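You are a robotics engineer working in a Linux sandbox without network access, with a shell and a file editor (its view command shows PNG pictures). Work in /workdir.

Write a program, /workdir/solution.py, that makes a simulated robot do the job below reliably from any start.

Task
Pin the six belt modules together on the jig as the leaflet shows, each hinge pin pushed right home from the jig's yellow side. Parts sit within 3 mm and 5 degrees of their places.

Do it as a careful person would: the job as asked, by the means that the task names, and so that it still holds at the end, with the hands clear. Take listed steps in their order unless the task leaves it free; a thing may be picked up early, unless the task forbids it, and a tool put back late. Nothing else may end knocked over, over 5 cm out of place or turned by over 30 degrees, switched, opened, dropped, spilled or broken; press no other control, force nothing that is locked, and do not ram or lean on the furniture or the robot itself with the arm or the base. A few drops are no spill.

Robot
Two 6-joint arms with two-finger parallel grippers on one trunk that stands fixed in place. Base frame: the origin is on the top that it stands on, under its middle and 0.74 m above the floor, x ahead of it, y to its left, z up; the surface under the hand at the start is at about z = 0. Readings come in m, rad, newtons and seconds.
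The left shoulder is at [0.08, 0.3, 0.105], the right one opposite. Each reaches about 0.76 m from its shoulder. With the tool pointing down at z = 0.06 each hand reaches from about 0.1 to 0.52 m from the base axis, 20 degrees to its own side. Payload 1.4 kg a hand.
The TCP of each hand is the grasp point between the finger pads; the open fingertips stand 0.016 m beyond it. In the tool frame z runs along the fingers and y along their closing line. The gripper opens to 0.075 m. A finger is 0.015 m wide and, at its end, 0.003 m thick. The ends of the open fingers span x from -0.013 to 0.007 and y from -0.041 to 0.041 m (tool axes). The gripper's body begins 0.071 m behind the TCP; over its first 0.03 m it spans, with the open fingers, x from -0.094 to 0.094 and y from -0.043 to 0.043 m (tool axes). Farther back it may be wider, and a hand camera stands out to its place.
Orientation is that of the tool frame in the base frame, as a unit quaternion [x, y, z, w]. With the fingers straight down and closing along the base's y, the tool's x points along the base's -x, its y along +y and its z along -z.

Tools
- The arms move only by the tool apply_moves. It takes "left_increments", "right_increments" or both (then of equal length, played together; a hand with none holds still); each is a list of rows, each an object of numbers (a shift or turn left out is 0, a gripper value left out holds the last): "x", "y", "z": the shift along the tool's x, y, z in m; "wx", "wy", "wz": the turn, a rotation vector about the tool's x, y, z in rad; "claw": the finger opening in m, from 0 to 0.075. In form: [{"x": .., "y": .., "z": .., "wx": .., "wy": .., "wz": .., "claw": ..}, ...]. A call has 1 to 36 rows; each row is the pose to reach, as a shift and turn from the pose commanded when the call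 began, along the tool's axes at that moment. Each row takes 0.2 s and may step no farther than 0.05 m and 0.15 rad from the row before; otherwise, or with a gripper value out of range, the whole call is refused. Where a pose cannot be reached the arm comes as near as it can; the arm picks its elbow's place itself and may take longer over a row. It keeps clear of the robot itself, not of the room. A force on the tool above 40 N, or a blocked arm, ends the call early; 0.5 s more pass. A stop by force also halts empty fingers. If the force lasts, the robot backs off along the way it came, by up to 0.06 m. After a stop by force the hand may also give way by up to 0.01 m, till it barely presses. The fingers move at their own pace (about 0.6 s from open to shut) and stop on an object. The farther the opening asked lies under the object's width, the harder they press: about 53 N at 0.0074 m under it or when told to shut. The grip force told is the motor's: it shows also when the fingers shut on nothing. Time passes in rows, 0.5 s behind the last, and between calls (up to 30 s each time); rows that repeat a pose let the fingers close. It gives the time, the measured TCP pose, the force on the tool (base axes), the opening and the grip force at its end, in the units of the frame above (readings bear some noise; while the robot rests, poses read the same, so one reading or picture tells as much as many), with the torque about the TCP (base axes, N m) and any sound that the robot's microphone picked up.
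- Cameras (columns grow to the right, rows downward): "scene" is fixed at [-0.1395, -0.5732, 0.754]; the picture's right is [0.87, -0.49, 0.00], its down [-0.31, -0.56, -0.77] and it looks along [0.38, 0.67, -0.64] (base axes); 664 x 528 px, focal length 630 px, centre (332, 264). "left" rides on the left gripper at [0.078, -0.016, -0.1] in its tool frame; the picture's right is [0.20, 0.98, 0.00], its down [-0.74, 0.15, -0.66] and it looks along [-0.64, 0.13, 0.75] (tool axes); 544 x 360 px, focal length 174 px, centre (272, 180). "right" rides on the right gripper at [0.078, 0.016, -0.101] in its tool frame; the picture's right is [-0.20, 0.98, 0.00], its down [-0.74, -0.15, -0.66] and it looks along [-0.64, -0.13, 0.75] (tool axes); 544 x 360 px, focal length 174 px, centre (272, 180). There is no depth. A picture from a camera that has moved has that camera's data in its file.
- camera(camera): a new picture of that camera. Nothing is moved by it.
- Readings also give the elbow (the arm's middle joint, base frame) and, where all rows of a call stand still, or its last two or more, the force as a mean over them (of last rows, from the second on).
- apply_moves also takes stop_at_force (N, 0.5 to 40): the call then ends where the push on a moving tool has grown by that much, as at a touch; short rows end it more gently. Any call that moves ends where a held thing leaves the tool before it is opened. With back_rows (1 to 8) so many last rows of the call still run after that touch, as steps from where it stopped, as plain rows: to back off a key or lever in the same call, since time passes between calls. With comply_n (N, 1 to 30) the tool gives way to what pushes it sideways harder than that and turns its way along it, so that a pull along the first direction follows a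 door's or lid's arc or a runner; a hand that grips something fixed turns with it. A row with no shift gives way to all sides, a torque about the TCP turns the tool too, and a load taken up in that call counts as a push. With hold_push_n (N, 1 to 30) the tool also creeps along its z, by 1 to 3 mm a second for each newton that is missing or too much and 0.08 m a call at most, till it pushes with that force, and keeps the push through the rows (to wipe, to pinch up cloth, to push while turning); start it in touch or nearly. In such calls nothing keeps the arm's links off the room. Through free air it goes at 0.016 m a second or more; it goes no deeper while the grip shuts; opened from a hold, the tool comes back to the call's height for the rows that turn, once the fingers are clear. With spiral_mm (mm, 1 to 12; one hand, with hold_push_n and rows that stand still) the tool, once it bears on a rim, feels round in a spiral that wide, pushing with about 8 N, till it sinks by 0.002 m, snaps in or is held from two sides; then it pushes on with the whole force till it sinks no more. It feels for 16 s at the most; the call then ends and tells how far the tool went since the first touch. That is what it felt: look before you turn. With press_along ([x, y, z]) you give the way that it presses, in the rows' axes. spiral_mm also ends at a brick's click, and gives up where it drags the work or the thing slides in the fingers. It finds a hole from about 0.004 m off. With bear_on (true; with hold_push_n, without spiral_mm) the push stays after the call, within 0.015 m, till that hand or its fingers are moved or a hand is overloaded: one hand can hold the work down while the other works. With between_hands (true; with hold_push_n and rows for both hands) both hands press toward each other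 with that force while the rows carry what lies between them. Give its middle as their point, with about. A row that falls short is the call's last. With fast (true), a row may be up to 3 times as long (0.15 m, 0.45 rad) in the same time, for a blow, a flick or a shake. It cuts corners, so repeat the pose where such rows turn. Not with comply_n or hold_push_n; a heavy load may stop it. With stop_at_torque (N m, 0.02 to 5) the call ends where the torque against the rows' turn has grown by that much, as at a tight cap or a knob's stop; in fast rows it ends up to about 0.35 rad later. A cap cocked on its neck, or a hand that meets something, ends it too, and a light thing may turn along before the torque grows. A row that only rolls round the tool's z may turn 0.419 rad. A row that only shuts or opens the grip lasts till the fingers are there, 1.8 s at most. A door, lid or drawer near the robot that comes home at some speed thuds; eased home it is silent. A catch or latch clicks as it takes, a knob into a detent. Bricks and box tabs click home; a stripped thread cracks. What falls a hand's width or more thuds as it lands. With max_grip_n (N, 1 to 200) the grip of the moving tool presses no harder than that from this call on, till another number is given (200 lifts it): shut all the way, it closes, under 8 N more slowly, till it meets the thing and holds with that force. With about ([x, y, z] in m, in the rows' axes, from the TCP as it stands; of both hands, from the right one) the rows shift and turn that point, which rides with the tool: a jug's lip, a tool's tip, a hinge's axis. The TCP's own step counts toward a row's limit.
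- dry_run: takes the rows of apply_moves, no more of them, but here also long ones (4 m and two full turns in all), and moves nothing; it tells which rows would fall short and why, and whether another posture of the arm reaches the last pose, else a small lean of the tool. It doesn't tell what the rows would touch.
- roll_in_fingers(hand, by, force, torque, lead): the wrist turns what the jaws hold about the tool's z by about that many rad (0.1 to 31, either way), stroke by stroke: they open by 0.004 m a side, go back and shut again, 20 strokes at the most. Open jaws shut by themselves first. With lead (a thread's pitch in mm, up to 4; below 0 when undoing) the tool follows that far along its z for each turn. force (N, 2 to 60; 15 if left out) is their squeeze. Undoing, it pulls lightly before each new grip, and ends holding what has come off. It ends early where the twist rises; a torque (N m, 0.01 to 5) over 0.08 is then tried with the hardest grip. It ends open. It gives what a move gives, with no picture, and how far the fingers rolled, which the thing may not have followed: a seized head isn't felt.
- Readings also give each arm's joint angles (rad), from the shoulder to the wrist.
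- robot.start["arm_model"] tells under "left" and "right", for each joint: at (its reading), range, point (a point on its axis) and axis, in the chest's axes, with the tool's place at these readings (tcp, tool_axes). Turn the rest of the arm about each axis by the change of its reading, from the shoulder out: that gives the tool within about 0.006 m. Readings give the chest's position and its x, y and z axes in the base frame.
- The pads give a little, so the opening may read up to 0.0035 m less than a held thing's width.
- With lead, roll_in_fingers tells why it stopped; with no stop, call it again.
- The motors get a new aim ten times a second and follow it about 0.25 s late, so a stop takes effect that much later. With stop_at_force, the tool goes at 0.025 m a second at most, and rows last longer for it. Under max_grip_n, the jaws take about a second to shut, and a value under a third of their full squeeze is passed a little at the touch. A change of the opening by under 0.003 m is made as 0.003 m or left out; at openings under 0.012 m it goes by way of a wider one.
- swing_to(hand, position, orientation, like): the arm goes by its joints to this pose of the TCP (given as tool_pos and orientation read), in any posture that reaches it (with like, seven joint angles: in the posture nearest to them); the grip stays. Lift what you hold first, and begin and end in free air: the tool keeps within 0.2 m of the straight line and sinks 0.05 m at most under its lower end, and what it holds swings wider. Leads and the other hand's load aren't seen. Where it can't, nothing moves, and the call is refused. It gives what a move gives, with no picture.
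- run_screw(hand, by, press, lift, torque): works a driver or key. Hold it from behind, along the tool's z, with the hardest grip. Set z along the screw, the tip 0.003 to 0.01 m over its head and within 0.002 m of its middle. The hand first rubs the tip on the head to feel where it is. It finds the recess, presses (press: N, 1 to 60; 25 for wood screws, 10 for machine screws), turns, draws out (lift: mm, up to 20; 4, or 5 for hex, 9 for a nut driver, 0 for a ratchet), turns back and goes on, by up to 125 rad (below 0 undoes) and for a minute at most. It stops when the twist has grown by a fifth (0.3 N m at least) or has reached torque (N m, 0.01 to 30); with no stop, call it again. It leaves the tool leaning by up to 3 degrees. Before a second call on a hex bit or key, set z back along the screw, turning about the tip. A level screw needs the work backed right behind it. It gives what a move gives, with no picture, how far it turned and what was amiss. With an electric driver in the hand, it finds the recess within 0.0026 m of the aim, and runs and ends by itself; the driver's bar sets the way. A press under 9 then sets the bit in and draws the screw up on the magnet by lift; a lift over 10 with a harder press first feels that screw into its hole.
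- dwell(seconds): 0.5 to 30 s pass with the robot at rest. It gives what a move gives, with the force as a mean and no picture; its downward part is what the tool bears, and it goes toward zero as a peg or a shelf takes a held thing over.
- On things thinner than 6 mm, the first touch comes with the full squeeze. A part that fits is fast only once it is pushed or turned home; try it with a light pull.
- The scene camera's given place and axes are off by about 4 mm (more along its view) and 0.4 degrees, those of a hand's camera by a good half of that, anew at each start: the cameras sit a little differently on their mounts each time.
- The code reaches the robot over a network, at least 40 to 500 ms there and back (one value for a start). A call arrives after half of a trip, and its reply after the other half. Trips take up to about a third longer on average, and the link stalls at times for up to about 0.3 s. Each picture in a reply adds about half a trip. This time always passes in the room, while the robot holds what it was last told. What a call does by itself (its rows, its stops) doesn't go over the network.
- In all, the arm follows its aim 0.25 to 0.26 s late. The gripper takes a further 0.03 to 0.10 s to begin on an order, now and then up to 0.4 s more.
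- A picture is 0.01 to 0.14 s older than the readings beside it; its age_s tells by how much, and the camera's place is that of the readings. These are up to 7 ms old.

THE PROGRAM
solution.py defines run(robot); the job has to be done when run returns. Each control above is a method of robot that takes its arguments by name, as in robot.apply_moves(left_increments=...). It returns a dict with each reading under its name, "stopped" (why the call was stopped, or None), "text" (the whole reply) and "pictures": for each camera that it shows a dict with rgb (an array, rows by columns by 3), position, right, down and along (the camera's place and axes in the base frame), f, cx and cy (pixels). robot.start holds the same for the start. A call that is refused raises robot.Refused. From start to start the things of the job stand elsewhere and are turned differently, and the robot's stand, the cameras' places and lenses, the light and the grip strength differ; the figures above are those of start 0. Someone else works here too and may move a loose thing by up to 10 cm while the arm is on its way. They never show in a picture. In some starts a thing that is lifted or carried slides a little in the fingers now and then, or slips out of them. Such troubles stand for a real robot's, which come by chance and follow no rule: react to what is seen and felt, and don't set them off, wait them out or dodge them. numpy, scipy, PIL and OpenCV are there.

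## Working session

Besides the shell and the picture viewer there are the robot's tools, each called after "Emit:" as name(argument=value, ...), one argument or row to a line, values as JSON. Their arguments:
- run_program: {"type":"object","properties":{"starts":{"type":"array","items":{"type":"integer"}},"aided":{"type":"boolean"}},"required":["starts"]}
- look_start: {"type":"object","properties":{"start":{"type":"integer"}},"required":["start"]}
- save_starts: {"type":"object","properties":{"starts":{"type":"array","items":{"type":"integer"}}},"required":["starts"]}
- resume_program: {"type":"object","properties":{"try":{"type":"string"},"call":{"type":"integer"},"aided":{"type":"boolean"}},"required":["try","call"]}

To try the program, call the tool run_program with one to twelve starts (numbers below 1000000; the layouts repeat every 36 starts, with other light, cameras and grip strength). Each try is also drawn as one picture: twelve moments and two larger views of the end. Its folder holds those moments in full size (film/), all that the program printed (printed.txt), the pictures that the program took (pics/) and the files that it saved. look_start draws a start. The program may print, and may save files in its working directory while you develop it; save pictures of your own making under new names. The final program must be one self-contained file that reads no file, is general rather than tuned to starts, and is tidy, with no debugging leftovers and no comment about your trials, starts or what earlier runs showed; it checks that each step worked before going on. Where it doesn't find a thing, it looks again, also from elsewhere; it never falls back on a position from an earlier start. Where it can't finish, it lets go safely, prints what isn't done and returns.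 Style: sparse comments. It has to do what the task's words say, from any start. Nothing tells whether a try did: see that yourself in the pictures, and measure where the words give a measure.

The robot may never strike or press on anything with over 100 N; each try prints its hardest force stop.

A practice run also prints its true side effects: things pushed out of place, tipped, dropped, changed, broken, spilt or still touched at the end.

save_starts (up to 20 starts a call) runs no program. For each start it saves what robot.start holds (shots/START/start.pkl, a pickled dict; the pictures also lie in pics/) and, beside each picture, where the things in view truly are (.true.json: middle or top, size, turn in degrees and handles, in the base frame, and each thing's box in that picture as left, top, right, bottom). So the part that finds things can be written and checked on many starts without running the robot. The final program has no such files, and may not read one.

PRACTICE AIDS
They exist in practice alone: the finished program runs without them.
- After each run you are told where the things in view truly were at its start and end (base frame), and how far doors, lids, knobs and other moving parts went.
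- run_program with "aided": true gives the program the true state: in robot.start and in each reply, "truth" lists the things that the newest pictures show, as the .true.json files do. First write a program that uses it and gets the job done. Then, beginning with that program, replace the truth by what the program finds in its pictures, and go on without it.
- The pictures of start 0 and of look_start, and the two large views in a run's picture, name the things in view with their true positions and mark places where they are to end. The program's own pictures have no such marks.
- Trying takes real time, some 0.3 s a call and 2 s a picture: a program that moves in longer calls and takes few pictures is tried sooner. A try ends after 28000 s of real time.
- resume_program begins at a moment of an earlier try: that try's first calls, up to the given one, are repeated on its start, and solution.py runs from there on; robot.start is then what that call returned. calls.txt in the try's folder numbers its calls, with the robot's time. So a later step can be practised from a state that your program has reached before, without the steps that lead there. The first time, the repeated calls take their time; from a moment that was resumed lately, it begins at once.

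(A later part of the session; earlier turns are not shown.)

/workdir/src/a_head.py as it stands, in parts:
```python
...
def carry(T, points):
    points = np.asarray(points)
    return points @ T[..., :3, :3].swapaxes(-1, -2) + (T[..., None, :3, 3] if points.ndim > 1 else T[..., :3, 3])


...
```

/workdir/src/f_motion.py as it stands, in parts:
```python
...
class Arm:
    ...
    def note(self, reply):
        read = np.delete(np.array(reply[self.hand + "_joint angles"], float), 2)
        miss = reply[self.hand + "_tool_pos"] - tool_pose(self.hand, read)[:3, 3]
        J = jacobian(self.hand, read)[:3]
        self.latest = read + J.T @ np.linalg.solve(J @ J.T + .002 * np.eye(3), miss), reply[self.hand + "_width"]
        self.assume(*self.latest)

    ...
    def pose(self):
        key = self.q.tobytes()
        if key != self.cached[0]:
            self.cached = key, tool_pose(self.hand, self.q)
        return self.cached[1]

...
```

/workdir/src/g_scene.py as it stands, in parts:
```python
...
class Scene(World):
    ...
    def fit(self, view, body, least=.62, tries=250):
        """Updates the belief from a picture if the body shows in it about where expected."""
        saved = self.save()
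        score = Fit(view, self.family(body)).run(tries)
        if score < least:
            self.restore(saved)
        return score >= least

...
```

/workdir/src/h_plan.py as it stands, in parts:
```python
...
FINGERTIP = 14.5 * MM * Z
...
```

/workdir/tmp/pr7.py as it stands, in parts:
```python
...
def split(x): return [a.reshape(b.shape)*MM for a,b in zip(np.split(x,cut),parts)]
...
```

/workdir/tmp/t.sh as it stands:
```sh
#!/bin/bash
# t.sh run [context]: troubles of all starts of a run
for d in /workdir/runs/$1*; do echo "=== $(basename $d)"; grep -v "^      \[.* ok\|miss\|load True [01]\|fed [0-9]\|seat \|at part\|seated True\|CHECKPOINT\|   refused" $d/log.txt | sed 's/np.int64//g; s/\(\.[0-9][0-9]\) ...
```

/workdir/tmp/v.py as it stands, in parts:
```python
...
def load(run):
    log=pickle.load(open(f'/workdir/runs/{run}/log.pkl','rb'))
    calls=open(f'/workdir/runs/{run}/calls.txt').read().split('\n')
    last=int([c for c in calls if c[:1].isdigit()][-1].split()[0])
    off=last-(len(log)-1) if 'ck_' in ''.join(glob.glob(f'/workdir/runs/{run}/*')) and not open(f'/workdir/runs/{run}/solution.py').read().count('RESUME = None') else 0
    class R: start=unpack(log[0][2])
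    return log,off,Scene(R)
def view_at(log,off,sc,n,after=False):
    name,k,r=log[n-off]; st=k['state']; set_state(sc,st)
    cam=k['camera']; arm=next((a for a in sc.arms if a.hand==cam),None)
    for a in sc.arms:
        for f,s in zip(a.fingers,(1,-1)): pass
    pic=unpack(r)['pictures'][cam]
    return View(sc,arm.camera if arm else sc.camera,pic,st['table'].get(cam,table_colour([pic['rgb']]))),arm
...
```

Emit:
run_program(
  starts=[252,278,280,271,245,246,247,248,249,250,251],
  aided=true,
)

```text
start 252: the program ran to its end; ended at 2588 s after 1116 calls; force stops 3, the hardest at 48 N; side effects: none; picture: runs/034_start252/film.png
truly, at the start (base frame, m): belt module middle [0.175, 0.423, 0.008], turned -173.0 degrees; flight module middle [0.296, 0.485, 0.022], turned -102.0 degrees; belt module middle [0.293, 0.366, 0.008], turned -65.0 degrees; belt module middle [0.129, 0.554, 0.008], turned 1.0 degrees; flight module middle [0.034, 0.626, 0.022], turned 70.0 degrees; belt module middle [0.327, 0.648, 0.008], turned 112.0 degrees; hinge pin middle [0.217, -0.003, 0.021], turned -90.0 degrees; hinge pin middle [0.217, -0.048, 0.021], turned -90.0 degrees; hinge pin middle [0.217, -0.089, 0.021], turned -90.0 degrees; hinge pin middle [0.217, -0.134, 0.021], turned -90.0 degrees; hinge pin middle [0.217, -0.175, 0.021], turned -90.0 degrees; leaflet middle [0.462, 0.191, 0.133], turned -84.0 degrees
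truly, at the end (base frame, m): belt module middle [0.205, 0.105, 0.044], turned 89.0 degrees; flight module middle [0.29, 0.441, 0.022], turned 91.0 degrees; belt module middle [0.205, 0.257, 0.044], turned 91.0 degrees; belt module middle [0.205, 0.219, 0.044], turned 90.0 degrees; flight module middle [0.205, 0.143, 0.058], turned -91.0 degrees; belt module middle [0.205, 0.181, 0.044], turned 90.0 degrees; hinge pin middle [0.253, 0.239, 0.005], turned 168.0 degrees; hinge pin middle [0.217, -0.048, 0.021], turned -90.0 degrees; hinge pin middle [0.217, -0.089, 0.021], turned -90.0 degrees; hinge pin middle [0.217, -0.134, 0.021], turned -90.0 degrees; hinge pin middle [0.217, -0.175, 0.021], turned -90.0 degrees
Not done: module 1 is not on the jig; module 2 is not on the jig; pin 1 is not home; pin 2 is not home; pin 3 is not home; pin 4 is not home; pin 5 is not home
troubles 17 calls 1117

start 278: the program ran to its end; ended at 1070 s after 432 calls; force stops 0; side effects: none; picture: runs/034_start278/film.png
truly, at the start (base frame, m): belt module middle [0.108, -0.003, 0.008], turned -45.0 degrees; flight module middle [0.264, 0.09, 0.022], turned 176.0 degrees; belt module middle [0.294, -0.066, 0.008], turned -69.0 degrees; belt module middle [0.1, 0.124, 0.008], turned -100.0 degrees; flight module middle [0.216, 0.293, 0.022], turned -78.0 degrees; belt module middle [0.39, 0.17, 0.008], turned -66.0 degrees; hinge pin middle [0.217, -0.403, 0.021], turned -90.0 degrees; hinge pin middle [0.217, -0.448, 0.021], turned -90.0 degrees; hinge pin middle [0.217, -0.489, 0.021], turned -90.0 degrees; hinge pin middle [0.217, -0.534, 0.021], turned -90.0 degrees; hinge pin middle [0.217, -0.575, 0.021], turned -90.0 degrees; leaflet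 middle [0.49, -0.246, 0.133], turned -80.0 degrees
truly, at the end (base frame, m): belt module middle [0.205, -0.295, 0.044], turned -89.0 degrees; flight module middle [0.205, -0.143, 0.058], turned -89.0 degrees; belt module middle [0.205, -0.105, 0.044], turned -88.0 degrees; belt module middle [0.205, -0.219, 0.044], turned -89.0 degrees; flight module middle [0.205, -0.257, 0.058], turned -90.0 degrees; belt module middle [0.205, -0.181, 0.044], turned -90.0 degrees; hinge pin middle [0.2, -0.124, 0.044], turned -89.0 degrees; hinge pin middle [0.2, -0.162, 0.044], turned -89.0 degrees; hinge pin middle [0.2, -0.2, 0.044], turned -89.0 degrees; hinge pin middle [0.2, -0.276, 0.044], turned -90.0 degrees; hinge pin middle [0.2, -0.238, 0.044], turned -89.0 degrees
The belt is pinned.
troubles 0 calls 433

start 280: the program ran to its end; ended at 958 s after 451 calls; force stops 0; side effects: none; picture: runs/034_start280/film.png
truly, at the start (base frame, m): belt module middle [0.061, -0.151, 0.008], turned 49.0 degrees; flight module middle [0.27, 0.047, 0.022], turned -6.0 degrees; belt module middle [0.274, -0.035, 0.008], turned 73.0 degrees; belt module middle [0.099, -0.027, 0.008], turned 48.0 degrees; flight module middle [0.183, 0.163, 0.022], turned 99.0 degrees; belt module middle [0.402, 0.192, 0.008], turned -171.0 degrees; hinge pin middle [0.217, -0.403, 0.021], turned -90.0 degrees; hinge pin middle [0.217, -0.448, 0.021], turned -90.0 degrees; hinge pin middle [0.217, -0.489, 0.021], turned -90.0 degrees; hinge pin middle [0.217, -0.534, 0.021], turned -90.0 degrees; hinge pin middle [0.217, -0.575, 0.021], turned -90.0 degrees; leaflet middle [0.414, -0.31, 0.133], turned -101.0 degrees
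truly, at the end (base frame, m): belt module middle [0.205, -0.295, 0.044], turned -90.0 degrees; flight module middle [0.205, -0.143, 0.058], turned 91.0 degrees; belt module middle [0.205, -0.105, 0.044], turned 92.0 degrees; belt module middle [0.205, -0.219, 0.044], turned -90.0 degrees; flight module middle [0.205, -0.257, 0.058], turned 90.0 degrees; belt module middle [0.205, -0.181, 0.044], turned 91.0 degrees; hinge pin middle [0.2, -0.124, 0.044], turned -89.0 degrees; hinge pin middle [0.2, -0.162, 0.044], turned -89.0 degrees; hinge pin middle [0.199, -0.2, 0.044], turned -90.0 degrees; hinge pin middle [0.2, -0.276, 0.044], turned -90.0 degrees; hinge pin middle [0.2, -0.238, 0.044], turned -90.0 degrees
The belt is pinned.
troubles 0 calls 452

start 271: the program ran to its end; ended at 1377 s after 560 calls; force stops 0; side effects: none; picture: runs/034_start271/film.png
truly, at the start (base frame, m): belt module middle [0.216, -0.009, 0.008], turned 138.0 degrees; flight module middle [0.109, -0.021, 0.022], turned 142.0 degrees; belt module middle [0.331, -0.056, 0.008], turned -5.0 degrees; belt module middle [0.048, 0.111, 0.008], turned 170.0 degrees; flight module middle [0.317, 0.085, 0.022], turned 26.0 degrees; belt module middle [0.31, 0.239, 0.008], turned -18.0 degrees; hinge pin middle [0.217, -0.453, 0.021], turned -90.0 degrees; hinge pin middle [0.217, -0.498, 0.021], turned -90.0 degrees; hinge pin middle [0.217, -0.539, 0.021], turned -90.0 degrees; hinge pin middle [0.217, -0.584, 0.021], turned -90.0 degrees; hinge pin middle [0.217, -0.625, 0.021], turned -90.0 degrees; leaflet middle [0.501, -0.299, 0.133], turned -95.0 degrees
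truly, at the end (base frame, m): belt module middle [0.205, -0.155, 0.044], turned 92.0 degrees; flight module middle [0.205, -0.307, 0.058], turned 90.0 degrees; belt module middle [0.205, -0.231, 0.044], turned 90.0 degrees; belt module middle [0.205, -0.269, 0.044], turned 90.0 degrees; flight module middle [0.205, -0.193, 0.058], turned 90.0 degrees; belt module middle [0.205, -0.345, 0.044], turned 91.0 degrees; hinge pin middle [0.199, -0.212, 0.044], turned -90.0 degrees; hinge pin middle [0.199, -0.25, 0.044], turned -90.0 degrees; hinge pin middle [0.2, -0.326, 0.044], turned -90.0 degrees; hinge pin middle [0.2, -0.288, 0.044], turned -90.0 degrees; hinge pin middle [0.2, -0.174, 0.044], turned -89.0 degrees
The belt is pinned.
troubles 2 calls 561

start 245: the program ran to its end; ended at 1149 s after 520 calls; force stops 0; side effects: none; picture: runs/034_start245/film.png
truly, at the start (base frame, m): belt module middle [0.131, 0.438, 0.008], turned -115.0 degrees; flight module middle [0.314, 0.608, 0.022], turned -178.0 degrees; belt module middle [0.403, 0.472, 0.008], turned -60.0 degrees; belt module middle [0.254, 0.521, 0.008], turned -126.0 degrees; flight module middle [0.172, 0.681, 0.022], turned -53.0 degrees; belt module middle [0.536, 0.555, 0.008], turned -88.0 degrees; hinge pin middle [0.267, 0.047, 0.021], turned -90.0 degrees; hinge pin middle [0.267, 0.002, 0.021], turned -90.0 degrees; hinge pin middle [0.267, -0.039, 0.021], turned -90.0 degrees; hinge pin middle [0.267, -0.084, 0.021], turned -90.0 degrees; hinge pin middle [0.267, -0.125, 0.021], turned -90.0 degrees
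truly, at the end (base frame, m): belt module middle [0.255, 0.269, 0.044], turned 91.0 degrees; flight module middle [0.255, 0.307, 0.058], turned 91.0 degrees; belt module middle [0.255, 0.231, 0.044], turned -89.0 degrees; belt module middle [0.255, 0.345, 0.044], turned 92.0 degrees; flight module middle [0.255, 0.193, 0.058], turned 92.0 degrees; belt module middle [0.255, 0.155, 0.044], turned 90.0 degrees; hinge pin middle [0.249, 0.288, 0.044], turned -89.0 degrees; hinge pin middle [0.25, 0.326, 0.044], turned -89.0 degrees; hinge pin middle [0.25, 0.25, 0.044], turned -89.0 degrees; hinge pin middle [0.249, 0.212, 0.044], turned -89.0 degrees; hinge pin middle [0.25, 0.174, 0.044], turned -89.0 degrees
The belt is pinned.
troubles 2 calls 521

start 246: the program ran to its end; ended at 911 s after 424 calls; force stops 0; side effects: none; picture: runs/034_start246/film.png
truly, at the start (base frame, m): belt module middle [0.275, 0.204, 0.008], turned 9.0 degrees; flight module middle [0.4, 0.262, 0.022], turned -73.0 degrees; belt module middle [0.356, 0.034, 0.008], turned -92.0 degrees; belt module middle [0.121, 0.124, 0.008], turned -48.0 degrees; flight module middle [0.214, 0.339, 0.022], turned 159.0 degrees; belt module middle [0.308, 0.364, 0.008], turned -53.0 degrees; hinge pin middle [0.267, -0.253, 0.021], turned -90.0 degrees; hinge pin middle [0.267, -0.298, 0.021], turned -90.0 degrees; hinge pin middle [0.267, -0.339, 0.021], turned -90.0 degrees; hinge pin middle [0.267, -0.384, 0.021], turned -90.0 degrees; hinge pin middle [0.267, -0.425, 0.021], turned -90.0 degrees; leaflet middle [0.516, -0.01, 0.133], turned -90.0 degrees
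truly, at the end (base frame, m): belt module middle [0.255, -0.069, 0.044], turned -89.0 degrees; flight module middle [0.255, -0.107, 0.058], turned -90.0 degrees; belt module middle [0.255, -0.145, 0.044], turned -90.0 degrees; belt module middle [0.255, -0.031, 0.044], turned -90.0 degrees; flight module middle [0.255, 0.007, 0.058], turned 92.0 degrees; belt module middle [0.255, 0.045, 0.044], turned 92.0 degrees; hinge pin middle [0.249, -0.088, 0.044], turned -90.0 degrees; hinge pin middle [0.25, -0.012, 0.044], turned -88.0 degrees; hinge pin middle [0.25, 0.026, 0.044], turned -88.0 degrees; hinge pin middle [0.249, -0.05, 0.044], turned -90.0 degrees; hinge pin middle [0.25, -0.126, 0.044], turned -90.0 degrees
The belt is pinned.
troubles 1 calls 425

start 247: the program ran to its end; ended at 865 s after 440 calls; force stops 0; side effects: none; picture: runs/034_start247/film.png
truly, at the start (base frame, m): belt module middle [0.17, -0.007, 0.008], turned 79.0 degrees; flight module middle [0.417, 0.073, 0.022], turned 123.0 degrees; belt module middle [0.288, 0.037, 0.008], turned 106.0 degrees; belt module middle [0.125, 0.084, 0.008], turned -134.0 degrees; flight module middle [0.306, 0.225, 0.022], turned -7.0 degrees; belt module middle [0.455, 0.158, 0.008], turned 87.0 degrees; hinge pin middle [0.267, -0.403, 0.021], turned -90.0 degrees; hinge pin middle [0.267, -0.448, 0.021], turned -90.0 degrees; hinge pin middle [0.267, -0.489, 0.021], turned -90.0 degrees; hinge pin middle [0.267, -0.534, 0.021], turned -90.0 degrees; hinge pin middle [0.267, -0.575, 0.021], turned -90.0 degrees
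truly, at the end (base frame, m): belt module middle [0.255, -0.219, 0.044], turned -90.0 degrees; flight module middle [0.255, -0.257, 0.058], turned 90.0 degrees; belt module middle [0.255, -0.181, 0.044], turned 90.0 degrees; belt module middle [0.255, -0.105, 0.044], turned -89.0 degrees; flight module middle [0.255, -0.143, 0.058], turned -90.0 degrees; belt module middle [0.255, -0.295, 0.044], turned -90.0 degrees; hinge pin middle [0.25, -0.124, 0.044], turned -89.0 degrees; hinge pin middle [0.25, -0.276, 0.044], turned -90.0 degrees; hinge pin middle [0.25, -0.238, 0.044], turned -90.0 degrees; hinge pin middle [0.249, -0.2, 0.044], turned -90.0 degrees; hinge pin middle [0.25, -0.162, 0.044], turned -90.0 degrees
The belt is pinned.
troubles 0 calls 441

start 248: the program ran to its end; ended at 833 s after 407 calls; force stops 0; side effects: none; picture: runs/034_start248/film.png
truly, at the start (base frame, m): belt module middle [0.141, 0.003, 0.008], turned -85.0 degrees; flight module middle [0.323, 0.113, 0.022], turned 88.0 degrees; belt module middle [0.345, 0.028, 0.008], turned -86.0 degrees; belt module middle [0.195, 0.1, 0.008], turned -180.0 degrees; flight module middle [0.253, 0.23, 0.022], turned -177.0 degrees; belt module middle [0.408, 0.198, 0.008], turned 95.0 degrees; hinge pin middle [0.267, -0.403, 0.021], turned -90.0 degrees; hinge pin middle [0.267, -0.448, 0.021], turned -90.0 degrees; hinge pin middle [0.267, -0.489, 0.021], turned -90.0 degrees; hinge pin middle [0.267, -0.534, 0.021], turned -90.0 degrees; hinge pin middle [0.267, -0.575, 0.021], turned -90.0 degrees
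truly, at the end (base frame, m): belt module middle [0.255, -0.105, 0.044], turned -88.0 degrees; flight module middle [0.255, -0.143, 0.058], turned 90.0 degrees; belt module middle [0.255, -0.219, 0.044], turned -90.0 degrees; belt module middle [0.255, -0.181, 0.044], turned -91.0 degrees; flight module middle [0.255, -0.257, 0.058], turned 90.0 degrees; belt module middle [0.255, -0.295, 0.044], turned -90.0 degrees; hinge pin middle [0.25, -0.124, 0.044], turned -89.0 degrees; hinge pin middle [0.249, -0.276, 0.044], turned -90.0 degrees; hinge pin middle [0.25, -0.238, 0.044], turned -90.0 degrees; hinge pin middle [0.25, -0.2, 0.044], turned -90.0 degrees; hinge pin middle [0.249, -0.162, 0.044], turned -90.0 degrees
The belt is pinned.
troubles 1 calls 408

start 249: the program ran to its end; ended at 824 s after 421 calls; force stops 0; side effects: none; picture: runs/034_start249/film.png
truly, at the start (base frame, m): belt module middle [0.072, 0.107, 0.008], turned -1.0 degrees; flight module middle [0.337, 0.257, 0.022], turned 126.0 degrees; belt module middle [0.386, 0.145, 0.008], turned 57.0 degrees; belt module middle [0.182, 0.3, 0.008], turned -169.0 degrees; flight module middle [0.218, 0.425, 0.022], turned -22.0 degrees; belt module middle [0.324, 0.379, 0.008], turned 23.0 degrees; hinge pin middle [0.267, -0.253, 0.021], turned -90.0 degrees; hinge pin middle [0.267, -0.298, 0.021], turned -90.0 degrees; hinge pin middle [0.267, -0.339, 0.021], turned -90.0 degrees; hinge pin middle [0.267, -0.384, 0.021], turned -90.0 degrees; hinge pin middle [0.267, -0.425, 0.021], turned -90.0 degrees; leaflet middle [0.431, -0.128, 0.133], turned -91.0 degrees
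truly, at the end (base frame, m): belt module middle [0.255, -0.031, 0.044], turned 90.0 degrees; flight module middle [0.255, -0.107, 0.058], turned 90.0 degrees; belt module middle [0.255, -0.069, 0.044], turned -90.0 degrees; belt module middle [0.255, -0.145, 0.044], turned -89.0 degrees; flight module middle [0.255, 0.007, 0.058], turned -88.0 degrees; belt module middle [0.255, 0.045, 0.044], turned -89.0 degrees; hinge pin middle [0.25, -0.05, 0.044], turned -90.0 degrees; hinge pin middle [0.25, -0.012, 0.044], turned -88.0 degrees; hinge pin middle [0.25, 0.026, 0.044], turned -88.0 degrees; hinge pin middle [0.25, -0.088, 0.044], turned -90.0 degrees
The belt is pinned.
troubles 0 calls 422

start 250: the program ran to its end; ended at 952 s after 448 calls; force stops 0; side effects: none; picture: runs/034_start250/film.png
truly, at the start (base frame, m): belt module middle [0.147, 0.109, 0.008], turned -15.0 degrees; flight module middle [0.356, 0.293, 0.022], turned 151.0 degrees; belt module middle [0.347, 0.185, 0.008], turned -117.0 degrees; belt module middle [0.215, 0.235, 0.008], turned -162.0 degrees; belt module middle [0.31, 0.412, 0.008], turned 1.0 degrees; hinge pin middle [0.267, -0.253, 0.021], turned -90.0 degrees; hinge pin middle [0.267, -0.298, 0.021], turned -90.0 degrees; hinge pin middle [0.267, -0.339, 0.021], turned -90.0 degrees; hinge pin middle [0.267, -0.384, 0.021], turned -90.0 degrees; hinge pin middle [0.267, -0.425, 0.021], turned -90.0 degrees; leaflet middle [0.481, -0.14, 0.133], turned -76.0 degrees
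truly, at the end (base frame, m): belt module middle [0.255, -0.069, 0.044], turned 90.0 degrees; flight module middle [0.255, 0.007, 0.058], turned 92.0 degrees; belt module middle [0.255, 0.045, 0.044], turned -89.0 degrees; belt module middle [0.255, -0.031, 0.044], turned 90.0 degrees; flight module middle [0.255, -0.107, 0.058], turned 90.0 degrees; belt module middle [0.255, -0.145, 0.044], turned -90.0 degrees; hinge pin middle [0.25, -0.088, 0.044], turned -90.0 degrees; hinge pin middle [0.25, -0.012, 0.044], turned -88.0 degrees; hinge pin middle [0.25, 0.026, 0.044], turned -88.0 degrees; hinge pin middle [0.249, -0.05, 0.044], turned -90.0 degrees; hinge pin middle [0.25, -0.126, 0.044], turned -90.0 degrees
The belt is pinned.
troubles 0 calls 449

start 251: the program ran to its end; ended at 882 s after 413 calls; force stops 0; side effects: none; picture: runs/034_start251/film.png
truly, at the start (base frame, m): belt module middle [0.076, 0.089, 0.008], turned -129.0 degrees; flight module middle [0.465, 0.236, 0.022], turned 55.0 degrees; belt module middle [0.197, 0.157, 0.008], turned 161.0 degrees; belt module middle [0.225, 0.254, 0.008], turned -88.0 degrees; flight module middle [0.378, 0.45, 0.022], turned -77.0 degrees; belt module middle [0.348, 0.302, 0.008], turned -50.0 degrees; hinge pin middle [0.267, -0.253, 0.021], turned -90.0 degrees; hinge pin middle [0.267, -0.298, 0.021], turned -90.0 degrees; hinge pin middle [0.267, -0.339, 0.021], turned -90.0 degrees; hinge pin middle [0.267, -0.384, 0.021], turned -90.0 degrees; hinge pin middle [0.267, -0.425, 0.021], turned -90.0 degrees; leaflet middle [0.529, -0.07, 0.133], turned -82.0 degrees
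truly, at the end (base frame, m): belt module middle [0.255, -0.145, 0.044], turned -90.0 degrees; flight module middle [0.255, -0.107, 0.058], turned -89.0 degrees; belt module middle [0.255, -0.069, 0.044], turned 90.0 degrees; belt module middle [0.255, 0.045, 0.044], turned -88.0 degrees; flight module middle [0.255, 0.007, 0.058], turned 92.0 degrees; belt module middle [0.255, -0.031, 0.044], turned -90.0 degrees; hinge pin middle [0.25, -0.088, 0.044], turned -90.0 degrees; hinge pin middle [0.25, -0.012, 0.044], turned -88.0 degrees; hinge pin middle [0.25, 0.026, 0.044], turned -88.0 degrees; hinge pin middle [0.25, -0.126, 0.044], turned -90.0 degrees; hinge pin middle [0.25, -0.05, 0.044], turned 90.0 degrees
The belt is pinned.
troubles 2 calls 414
```

```bash
cd /workdir; bash tmp/t.sh 034 3 | cut -c1-170
```

```text
=== 034_start245
   width 0.05
PLAN 1 [404.5 466.5   8. ] left 0.62 turn 1 grip 29 variant 1 rest None []
   width 0.05
TROUBLE module 4 is not on the jig a module does not go down on its peg
--
PLAN 1 [196.6 740.5   8. ] left 0.12 turn 1 grip 26 variant 1 rest None []
      [197] 1 FAIL e0.00 c0.00 n389 [ 0.  0.  0. -0. -0.  0.]
      [197] 1 FAIL e0.00 c0.00 n387 [ 0.   0.   0.  -0.  -0.1 -0. ]
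TROUBLE module 6 is not on the jig something is not where it was
=== 034_start246
PLAN 2 [397.3 278.    8. ] left 0.42 turn 1 grip 56 variant 0 rest None []
      [39] 2 FAIL e0.03 c0.02 n365 [ 0.1  0.1  0.2  0.2 -0.1  0.1]
      [39] 2 FAIL e0.03 c0.02 n365 [-0.   0.2  0.2  0.1 -0.   0.1]
TROUBLE module 2 is not on the jig something is not where it was
=== 034_start247
=== 034_start248
PLAN 1 [151.5   5.4   8. ] right 0.0 turn 1 grip 25 variant 0 rest None []
      [20] 1 FAIL e0.00 c0.00 n388 [0. 0. 0. 0. 0. 0.]
TROUBLE module 1 is not on the jig something is not where it was
=== 034_start249
=== 034_start250
=== 034_start251
PLAN 4 [ 269.1 -427.7   20.5] right 0.28 turn 3 grip 3 variant 7 rest None []
   width 0.01
   !! 148 apply_moves stopped in row 7 (right hand): the held thing left the tool; the commanded pose is now the measured one {'stopped in row 7 (right hand)': 'the held 
TROUBLE pin 5 is not home the right arm was stopped: stopped in row 7 (right hand): the held thing left the tool; the commanded pose is now the measured one
--
   pin out -0.22 0.98 [ 0.  -0.1 -0.2]
PLAN 4 [ 268.2 -255.6   21.1] left 0.51 turn 2 grip 15 variant 7 rest None []
   !! 206 apply_moves None {'left ': "row 4 (row 4: the arm would meet the robot's body; short by 0.00 m and 0.01 rad)"}
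TROUBLE pin 4 is not home the left arm was stopped: out of reach
=== 034_start252
   pushed [  2.7  -0.   -1.    3.4 -11.3   3.2]
      [211] 4 FAIL e0.19 c0.14 n61 
   pin out 1.84 0.0 [ 0.   0.  -0.2]
TROUBLE pin 1 is not home a pin is not in its hinge
--
   pushed [  1.3   0.6  -1.8   6.3 -12.8   8.1]
      [248] 4 FAIL e0.17 c0.20 n86 
   pin out 3.54 0.0 [ 0.   0.1 -0.2]
TROUBLE pin 1 is not home a pin is not in its hinge
   pin? [154.6 283.5  73.7] 0.63
   found pin [171.7 286.5  50. ] [ 61.1   9.8 -78.6] None
TROUBLE pin 1 is not home no hand can bring a part to its place
      [257] jig FAIL e0.39 c0.82 n1258 [ 2.7  5.   1.  -2.  -3.   1.8]
      [257] 1 FAIL e0.33 c0.30 n37 
   seated False [-0.3  0.2  0.1 -2.2 -0.4  6.4]
TROUBLE module 1 is not on the jig no module of this kind is to be seen
      [399] jig FAIL e0.43 c0.79 n1197 [ 0.8  5.4  1.3 -2.  -0.  -1.8]
TROUBLE module 1 is not on the jig no module of this kind is to be seen
--
   load True 2.8
      [745] jig FAIL e0.51 c0.75 n795 [-0.1  0.1 -0.5 -0.4  0.5 -0.3]
   !! 752 apply_moves stopped in row 2 (left hand): the force on the tool passed its limit at 43 N (the readings are from after the stop); the commanded pose is now the m
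TROUBLE module 2 is not on the jig the left arm was stopped: stopped in row 2 (left hand): the force on the tool passed its limit at 43 N (the readings are from after the
--
   load True 2.35
   !! 813 apply_moves None {'stops so far': '1, the hardest at 43 N'}
   !! 815 apply_moves stopped in row 2 (left hand): the force on the tool passed its limit at 48 N (the readings are from after the stop); the commanded pose is now the m
TROUBLE module 2 is not on the jig the left arm was stopped: stopped in row 2 (left hand): the force on the tool passed its limit at 48 N (the readings are from after the
--
   !! 874 apply_moves None {'stops so far': '2, the hardest at 48 N'}
   load True 2.58
   !! 876 apply_moves stopped in row 4 (left hand): the force on the tool passed its limit at 40 N (the readings are from after the stop); the commanded pose is now the m
TROUBLE module 2 is not on the jig the left arm was stopped: stopped in row 4 (left hand): the force on the tool passed its limit at 40 N (the readings are from after the
--
   !! 937 apply_moves None {'stops so far': '3, the hardest at 48 N'}
   !! 939 apply_moves None {'stops so far': '3, the hardest at 48 N'}
   load True 5.48
TROUBLE module 2 is not on the jig the left arm cannot reach that far
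--
   !! 1054 apply_moves None {'stops so far': '3, the hardest at 48 N'}
   !! 1055 apply_moves None {'stops so far': '3, the hardest at 48 N'}
   !! 1056 apply_moves None {'stops so far': '3, the hardest at 48 N'}
TROUBLE module 2 is not on the jig a module does not go down on its peg
=== 034_start271
PLAN 4 [ 300.  -192.6    4.5] left 9.21 turn 3 grip 71 variant 19 rest None []
      [204] 4 FAIL e0.46 c0.57 n180 [ 0.  -0.1  0.   0.   0.2 -0.1]
      [204] 4 FAIL e0.34 c0.58 n178 [ 0.  -0.   0.  -0.   0.1 -0.1]
TROUBLE pin 4 is not home something is not where it was
--
   width 0.01
      [228] rack FAIL e0.78 c0.44 n81 [0.2 0.6 0.  0.2 0.6 0.1]
   !! 233 apply_moves None {'right ': 'row 3 (row 3: joint 4 at its end (1 is at the shoulder); short by 0.01 m and 0.01 rad)'}
TROUBLE pin 4 is not home the right arm was stopped: out of reach
=== 034_start278
=== 034_start280
```

```bash
cd /workdir && export OMP_NUM_THREADS=1 && awk '/CHECKPOINT pin 1/{f=1} f' runs/034_start252/log.txt | head -120 | cut -c1-170
```

```text
CHECKPOINT pin 1 is not home 139
PLAN 4 [215.8  -4.1  20.6] right 15.19 turn 3 grip 13 variant 0 rest [300.   79.5   0. ] [(1, 0, 71), (1, 40, 71)]
      [145] jig ok e0.79 c0.92 n1980 [-3.2 -1.1 -1.6  2.9  5.6  0.7]
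      [145] rack ok e0.74 c0.96 n2563 [ 0.1 -0.1 -0.1  0.1 -0.1 -0.3]
      [147] jig ok e0.83 c0.89 n1735 [-0.2  0.9 -0.8 -0.1 -0.3 -1.8]
      [147] rack ok e0.69 c0.96 n2628 [ 0.2  0.2 -0.4  0.6  0.8 -0.1]
   miss [-0.3  0.   0.4  1.  -1.8 -5.9]
      [152] jig ok e0.84 c0.93 n1505 [ 0.2 -0.3 -0.7 -0.3 -0.6 -1.2]
      [152] rack ok e0.69 c0.95 n2548 [ 0.3  0.2 -0.9  1.6  1.2  0.1]
   at part [ 0.   0.4  0.5  2.6 -1.4 -2.2]
   width 0.0105
      [155] jig ok e0.82 c0.92 n2005 [ 1.2 -0.4 -0.3  1.5 -0.5 -1. ]
      [155] rack ok e0.74 c0.95 n2312 [ 0.3  0.1  0.6 -1.2 -0.8  1.2]
      [155] 4 ok e0.78 c0.91 n220 
   load True 0.5
      [157] jig ok e0.85 c0.86 n1922 [ 2.6 -1.5 -2.1  2.5  4.3  0.2]
      [157] 4 ok e0.82 c0.87 n223 
   load True 0.35
CHECKPOINT pin 1 is not home 160
PLAN 4 [300.   79.4   4.5] right 17.16 turn 3 grip 71 variant 40 rest None []
      [163] jig ok e0.81 c0.89 n1462 [-1.3 -1.6 -1.3  2.1  4.2 -0.3]
      [163] 4 ok e0.66 c0.86 n157 [ 0.1 -0.1  0.   0.   0.1 -0. ]
      [165] jig ok e0.81 c0.89 n1164 [ 1.9  0.4 -1.4  0.3  0.2  0.8]
      [165] 4 ok e0.74 c0.80 n162 [ 0.  -0.   0.  -0.   0.1 -0.1]
   miss [ 0.9 -0.6  0.6  1.2  0.3 -3.1]
      [167] jig ok e0.77 c0.86 n1117 [-1.   0.4 -1.4 -0.4  1.9 -0.7]
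      [167] 4 ok e0.58 c0.69 n169 [-0.  -0.2  0.   0.1  0.2 -0.2]
   at part [-1.4 -0.6 -0.7 -5.2  2.6  2.1]
   width 0.0045
      [170] jig ok e0.82 c0.89 n1501 [ 2.   0.3  0.4  2.6 -2.1  0.2]
      [170] 4 ok e0.79 c0.90 n84 
   load True 0.31
      [172] jig ok e0.68 c0.89 n1668 [-3.6  1.7  1.   6.7  3.3 -2. ]
      [174] jig ok e0.65 c0.85 n1548 [-0.2  1.4 -1.   0.1  0.6 -0.6]
   miss [-1.8  0.8 -1.7 -3.6  0.8 -0.8]
      [176] jig ok e0.65 c0.86 n1478 [-0.1  0.1 -0.2  0.8  0.5 -0.3]
   miss [-0.8  0.3 -0.7 -3.1  1.2  0.3]
   fed 57 [ 0.2 -0.6  1.5]
   fed 53 [0.8 1.  5.2]
   fed 49 [ 0.1 -1.3  0.1]
   fed 46 [ 3.2 -0.7  1.1]
   fed 42 [-2.1  0.1  0.2]
   fed 38 [ 0.7 -0.5  0.6]
   fed 34 [ 0.7 -0.7  0.1]
      [184] jig ok e0.63 c0.77 n2180 [ 3.   0.4  0.3  3.  -2.3 -4.6]
   fed to 37.50235057127638
      [187] jig ok e0.62 c0.76 n2301 [-0.8  0.4 -0.9 -1.8  0.5  5.6]
      [187] 4 FAIL e0.00 c0.50 n0 
   pin out 37.447136175115695 None [ 0.1 -0.  -3.5]
PUSH 0 left 10.24 lean -30 roll -30 yaw 90
      [193] jig ok e0.70 c0.88 n2642 [ 0.8  0.9 -5.  -3.7 -2.1 -6.3]
      [195] jig ok e0.65 c0.86 n2272 [ 0.1  0.7 -1.   0.  -0.5 -0.5]
   miss [-0.4  0.3 -2.4  0.1  3.1  1.8]
      [197] jig ok e0.66 c0.85 n2263 [-0.4 -0.2 -0.4 -0.4  0.3 -0.1]
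   miss [-0.4  0.2 -0.1  4.1 -0.2  0.1]
   pushed [  2.7  -0.   -1.    3.4 -11.3   3.2]
      [211] jig ok e0.81 c0.85 n2153 [ 2.1 -1.1 -0.9 -2.7  0.8 -6.4]
      [211] 4 FAIL e0.19 c0.14 n61 
   pin out 1.844551975852704 0.0 [ 0.   0.  -0.2]
TROUBLE pin 1 is not home a pin is not in its hinge
      [213] jig ok e0.87 c0.91 n3735 [-2.8 -2.3 -1.1  4.  -0.9  2.5]
      [217] jig ok e0.84 c0.94 n1056 [-1.5 -1.2  1.   7.9  0.9 -3.3]
   pin? [137.  274.9  31. ] 1.06
   found pin [165.1 274.7  38.9] [96.9 -0.3 24.6] jig
CHECKPOINT pin 1 is not home 218
PUSH 0 left 13.27 lean -30 roll -30 yaw 90
      [222] jig ok e0.66 c0.88 n2472 [ 2.5  2.1 -4.4 -6.4  0.3 -0.4]
      [224] jig ok e0.57 c0.87 n2118 [ 2.   0.7  0.2 -0.7 -1.  -2.5]
   miss [-2.3 -1.1 -1.  -5.8  5.6  4.6]
      [226] jig ok e0.56 c0.85 n2119 [ 0.5  0.2 -0.8 -0.3 -0.3 -0.2]
   miss [-2.1 -1.4 -0.3 -4.6  0.1 -2.6]
      [228] jig ok e0.57 c0.86 n2104 [ 0.1  0.3 -0.5 -0.1  0.1  0.6]
   miss [-2.2 -1.1 -0.1 -4.5  0.  -1.4]
      [230] jig ok e0.58 c0.88 n2056 [-0.3  0.  -0.7 -0.5  0.9  0.3]
   miss [-1.8 -0.8 -0.  -4.6 -6.7  1.9]
      [232] jig ok e0.58 c0.86 n2083 [-0.1  0.3 -0.2  0.3  0.2  0.4]
   miss [-2.  -1.3 -0.2 -7.8 -4.1 -0.6]
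      [234] jig ok e0.59 c0.86 n2094 [ 0.4  0.2  0.3  0.7 -0.4 -0.2]
   miss [ -1.1  -1.3  -1.3  -4.7 -14.8   4. ]
   pushed [  1.3   0.6  -1.8   6.3 -12.8   8.1]
      [248] jig ok e0.73 c0.85 n2300 [-1.7 -0.4 -0.8  1.3  0.1 -0.8]
      [248] 4 FAIL e0.17 c0.20 n86 
   pin out 3.5421026163060256 0.0 [ 0.   0.1 -0.2]
TROUBLE pin 1 is not home a pin is not in its hinge
      [250] jig ok e0.50 c0.79 n2485 [-1.5  2.   3.1 -1.4  2.6  1.7]
      [254] jig ok e0.62 c0.89 n2694 [-1.7  3.1  2.9  0.2 -0.4 -4.9]
   pin? [154.6 283.5  73.7] 0.63
   found pin [171.7 286.5  50. ] [ 61.1   9.8 -78.6] None
CHECKPOINT pin 1 is not home 255
TROUBLE pin 1 is not home no hand can bring a part to its place
      [257] jig FAIL e0.39 c0.82 n1258 [ 2.7  5.   1.  -2.  -3.   1.8]
      [257] 1 FAIL e0.33 c0.30 n37 
   seated False [-0.3  0.2  0.1 -2.2 -0.4  6.4]
CHECKPOINT module 1 is not on the jig 257
TROUBLE module 1 is not on the jig no module of this kind is to be seen
      [261] jig ok e0.64 c0.82 n3694 [-1.6 -0.1 -2.   0.8 -1.   0.1]
CHECKPOINT module 1 is not on the jig 304
TROUBLE module 1 is not on the jig no module of this kind is to be seen
      [307] jig ok e0.64 c0.82 n3696 [-2.3 -0.7 -2.1  1.4 -0.1  0.1]
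CHECKPOINT module 1 is not on the jig 350
TROUBLE module 1 is not on the jig no module of this kind is to be seen
      [353] jig ok e0.65 c0.78 n3707 [-1.9 -0.6 -1.8  1.6 -0.5  0.5]
      [399] jig FAIL e0.43 c0.79 n1197 [ 0.8  5.4  1.3 -2.  -0.  -1.8]
      [399] 2 ok e0.47 c0.74 n307 
   seated True [  2.2   0.5   3.1 -17.6 242.1 -76.7]
CHECKPOINT module 1 is not on the jig 399
TROUBLE module 1 is not on the jig no module of this kind is to be seen
      [403] jig ok e0.62 c0.87 n1760 [ 0.3 -0.3  1.  -2.   0.1  0. ]
CHECKPOINT module 1 is not on the jig 446
TROUBLE module 1 is not on the jig no module of this kind is to be seen
      [449] jig ok e0.74 c0.76 n1549 [-0.6  1.2  0.6 -1.7 -0.3  1.1]
CHECKPOINT module 1 is not on the jig 492
TROUBLE module 1 is not on the jig no module of this kind is to be seen
      [495] jig ok e0.64 c0.82 n1482 [-0.3  2.6  3.1 -3.8  2.5 -0.9]
CHECKPOINT module 1 is not on the jig 538
TROUBLE module 1 is not on the jig no module of this kind is to be seen
      [541] jig ok e0.72 c0.86 n3161 [-1.7 -0.8 -1.9  2.1 -0.4 -0.1]
CHECKPOINT module 1 is not on the jig 584
TROUBLE module 1 is not on the jig no module of this kind is to be seen
      [587] jig ok e0.83 c0.81 n1469 [ 0.1 -1.   1.5 -0.9 -1.9  1.2]
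```

```bash
cd /workdir && export OMP_NUM_THREADS=1 && python tmp/v.py 034_start252 187 193 197 211 213 217 -f
```

```text
(no output)
```

View /workdir/tmp/a.png

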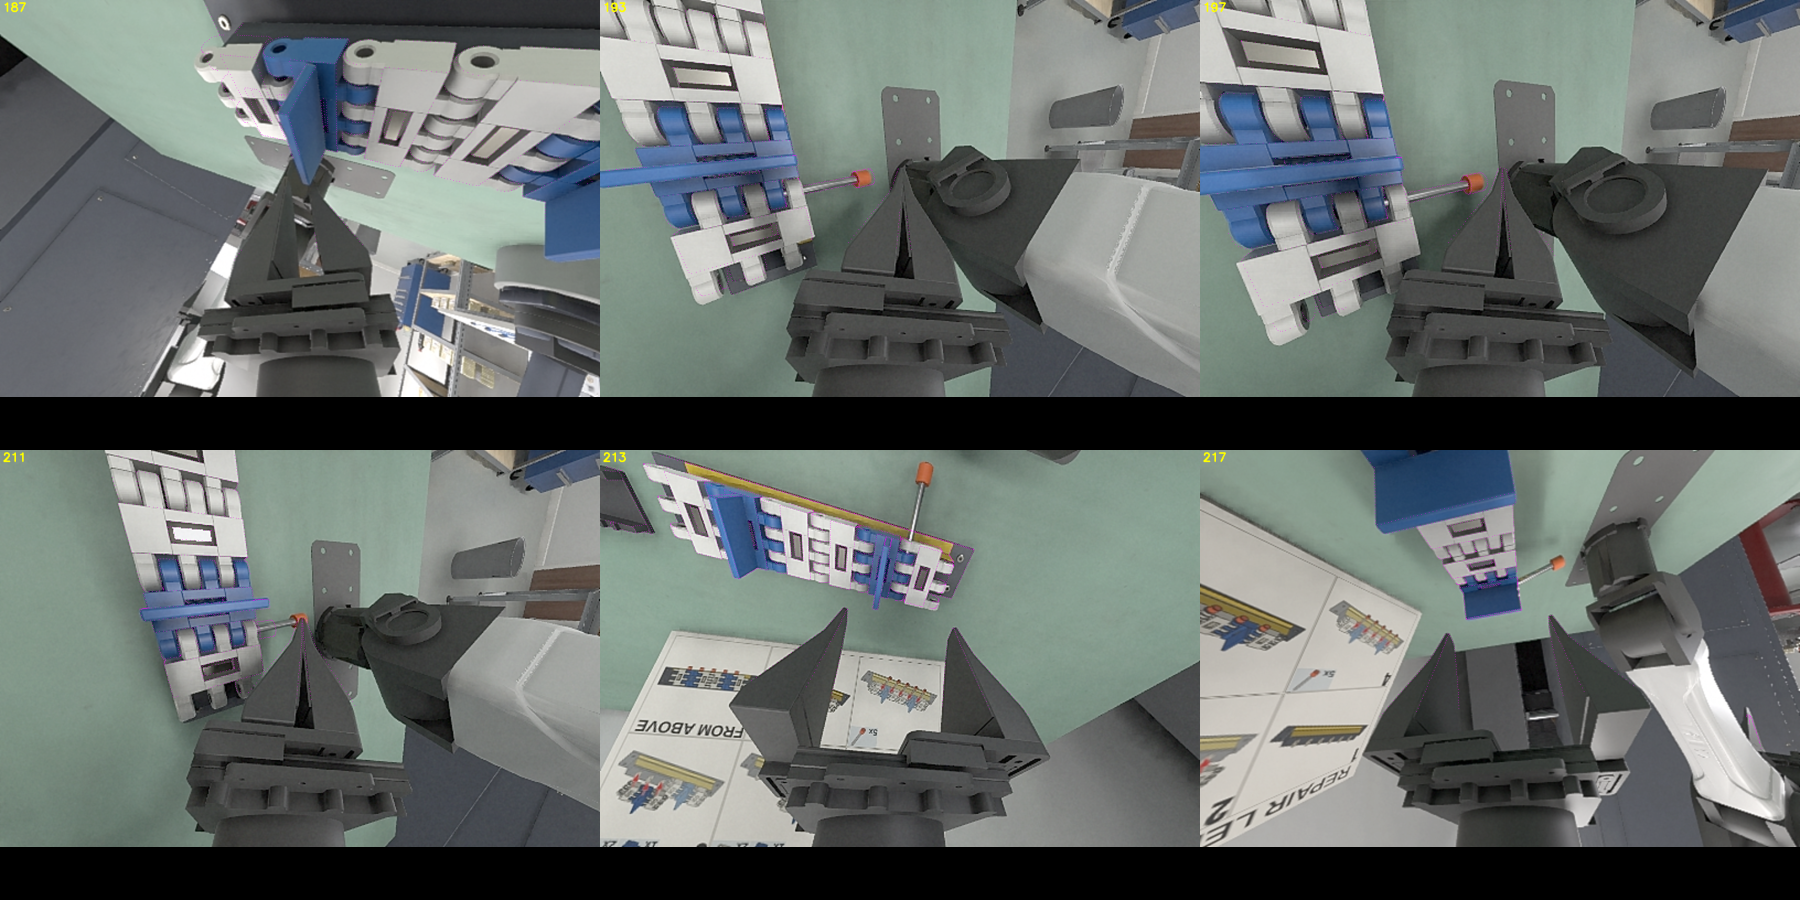

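```bash
cd /workdir && export OMP_NUM_THREADS=1 && python tmp/v.py 034_start252 193 197 222 224 234 248 -f -c; cat tmp/rd.py | head -30
```

```text
exec(open('/workdir/tmp/v.py').read().split("if __name__")[0])
L,off,sc=load(sys.argv[1]); hand=sys.argv[2]
for n in range(int(sys.argv[3]),int(sys.argv[4])+1):
    name,k,r=L[n-off]
    if name!='apply_moves': print(n,name); continue
    rows=k.get(hand+'_increments')
    print(n,len(rows) if rows else 0,np.array(r[hand+'_tool_pos'])*1e3,'F',np.array(r[hand+'_wrist_force']),'T',np.array(r[hand+'_torque'])*100,'w %.1f'%(r[hand+'_width']*1e3),'q',np.array(r[hand+'_joint angles'])*1e3, r['stopped'] or '')
```

View /workdir/tmp/a.png

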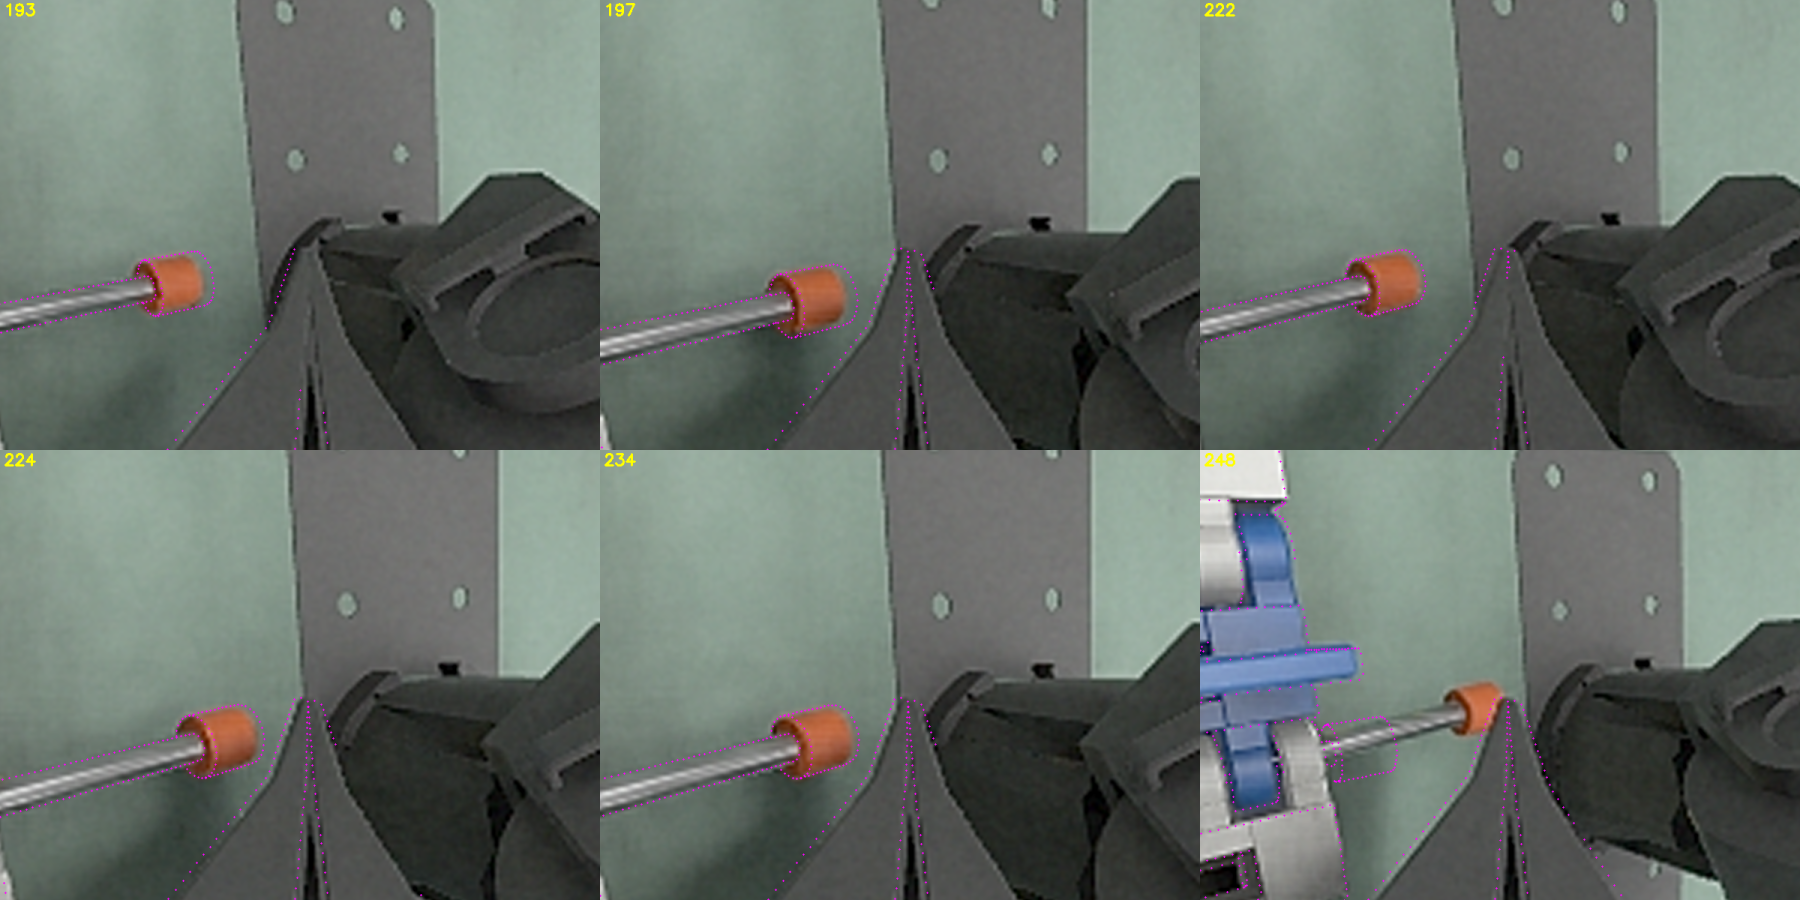

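```bash
cd /workdir && export OMP_NUM_THREADS=1 && python tmp/v.py 034_start252 213 217 250 254 -n; cat > tmp/q2.py <<'E'
exec(open('/workdir/tmp/v.py').read().split("if __name__")[0])
L,off,sc=load(sys.argv[1]); hand=sys.argv[2]; arm=next(a for a in sc.arms if a.hand==hand)
for n in range(int(sys.argv[3]),int(sys.argv[4])+1):
    name,k,r=L[n-off]
    if name=='camera':
        v,_=view_at(L,off,sc,n); sc.fit(v,sc.jig)
        print(n,'truth',[(t['name'][:5],np.array(t.get('middle'))*1e3,t.get('turn')) for t in r.get('truth',[]) if 'pin' in t['name'] and t['middle'][2]>.025]); continue
    if name!='apply_moves' or hand+'_increments' not in k: continue
    arm.note(r)
    print(n,len(k[hand+'_increments']),'tip',carry(arm.pose,FINGERTIP)*1e3,'z',arm.pose[:3,2]*100,'F',np.array(r[hand+'_wrist_force']),'w %.1f'%(r[hand+'_width']*1e3), r['stopped'] or '')
E
python tmp/q2.py 034_start252 right 174 187;  python tmp/q2.py 034_start252 left 193 254
```

```text
Traceback (most recent call last):
  File "/workdir/tmp/q2.py", line 7, in <module>
    print(n,'truth',[(t['name'][:5],np.array(t.get('middle'))*1e3,t.get('turn')) for t in r.get('truth',[]) if 'pin' in t['name'] and t['middle'][2]>.025]); continue
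                                                                                                                                      ~^^^^^^^^^^
KeyError: 'middle'
Traceback (most recent call last):
  File "/workdir/tmp/q2.py", line 7, in <module>
    print(n,'truth',[(t['name'][:5],np.array(t.get('middle'))*1e3,t.get('turn')) for t in r.get('truth',[]) if 'pin' in t['name'] and t['middle'][2]>.025]); continue
                                                                                                                                      ~^^^^^^^^^^
KeyError: 'middle'
```

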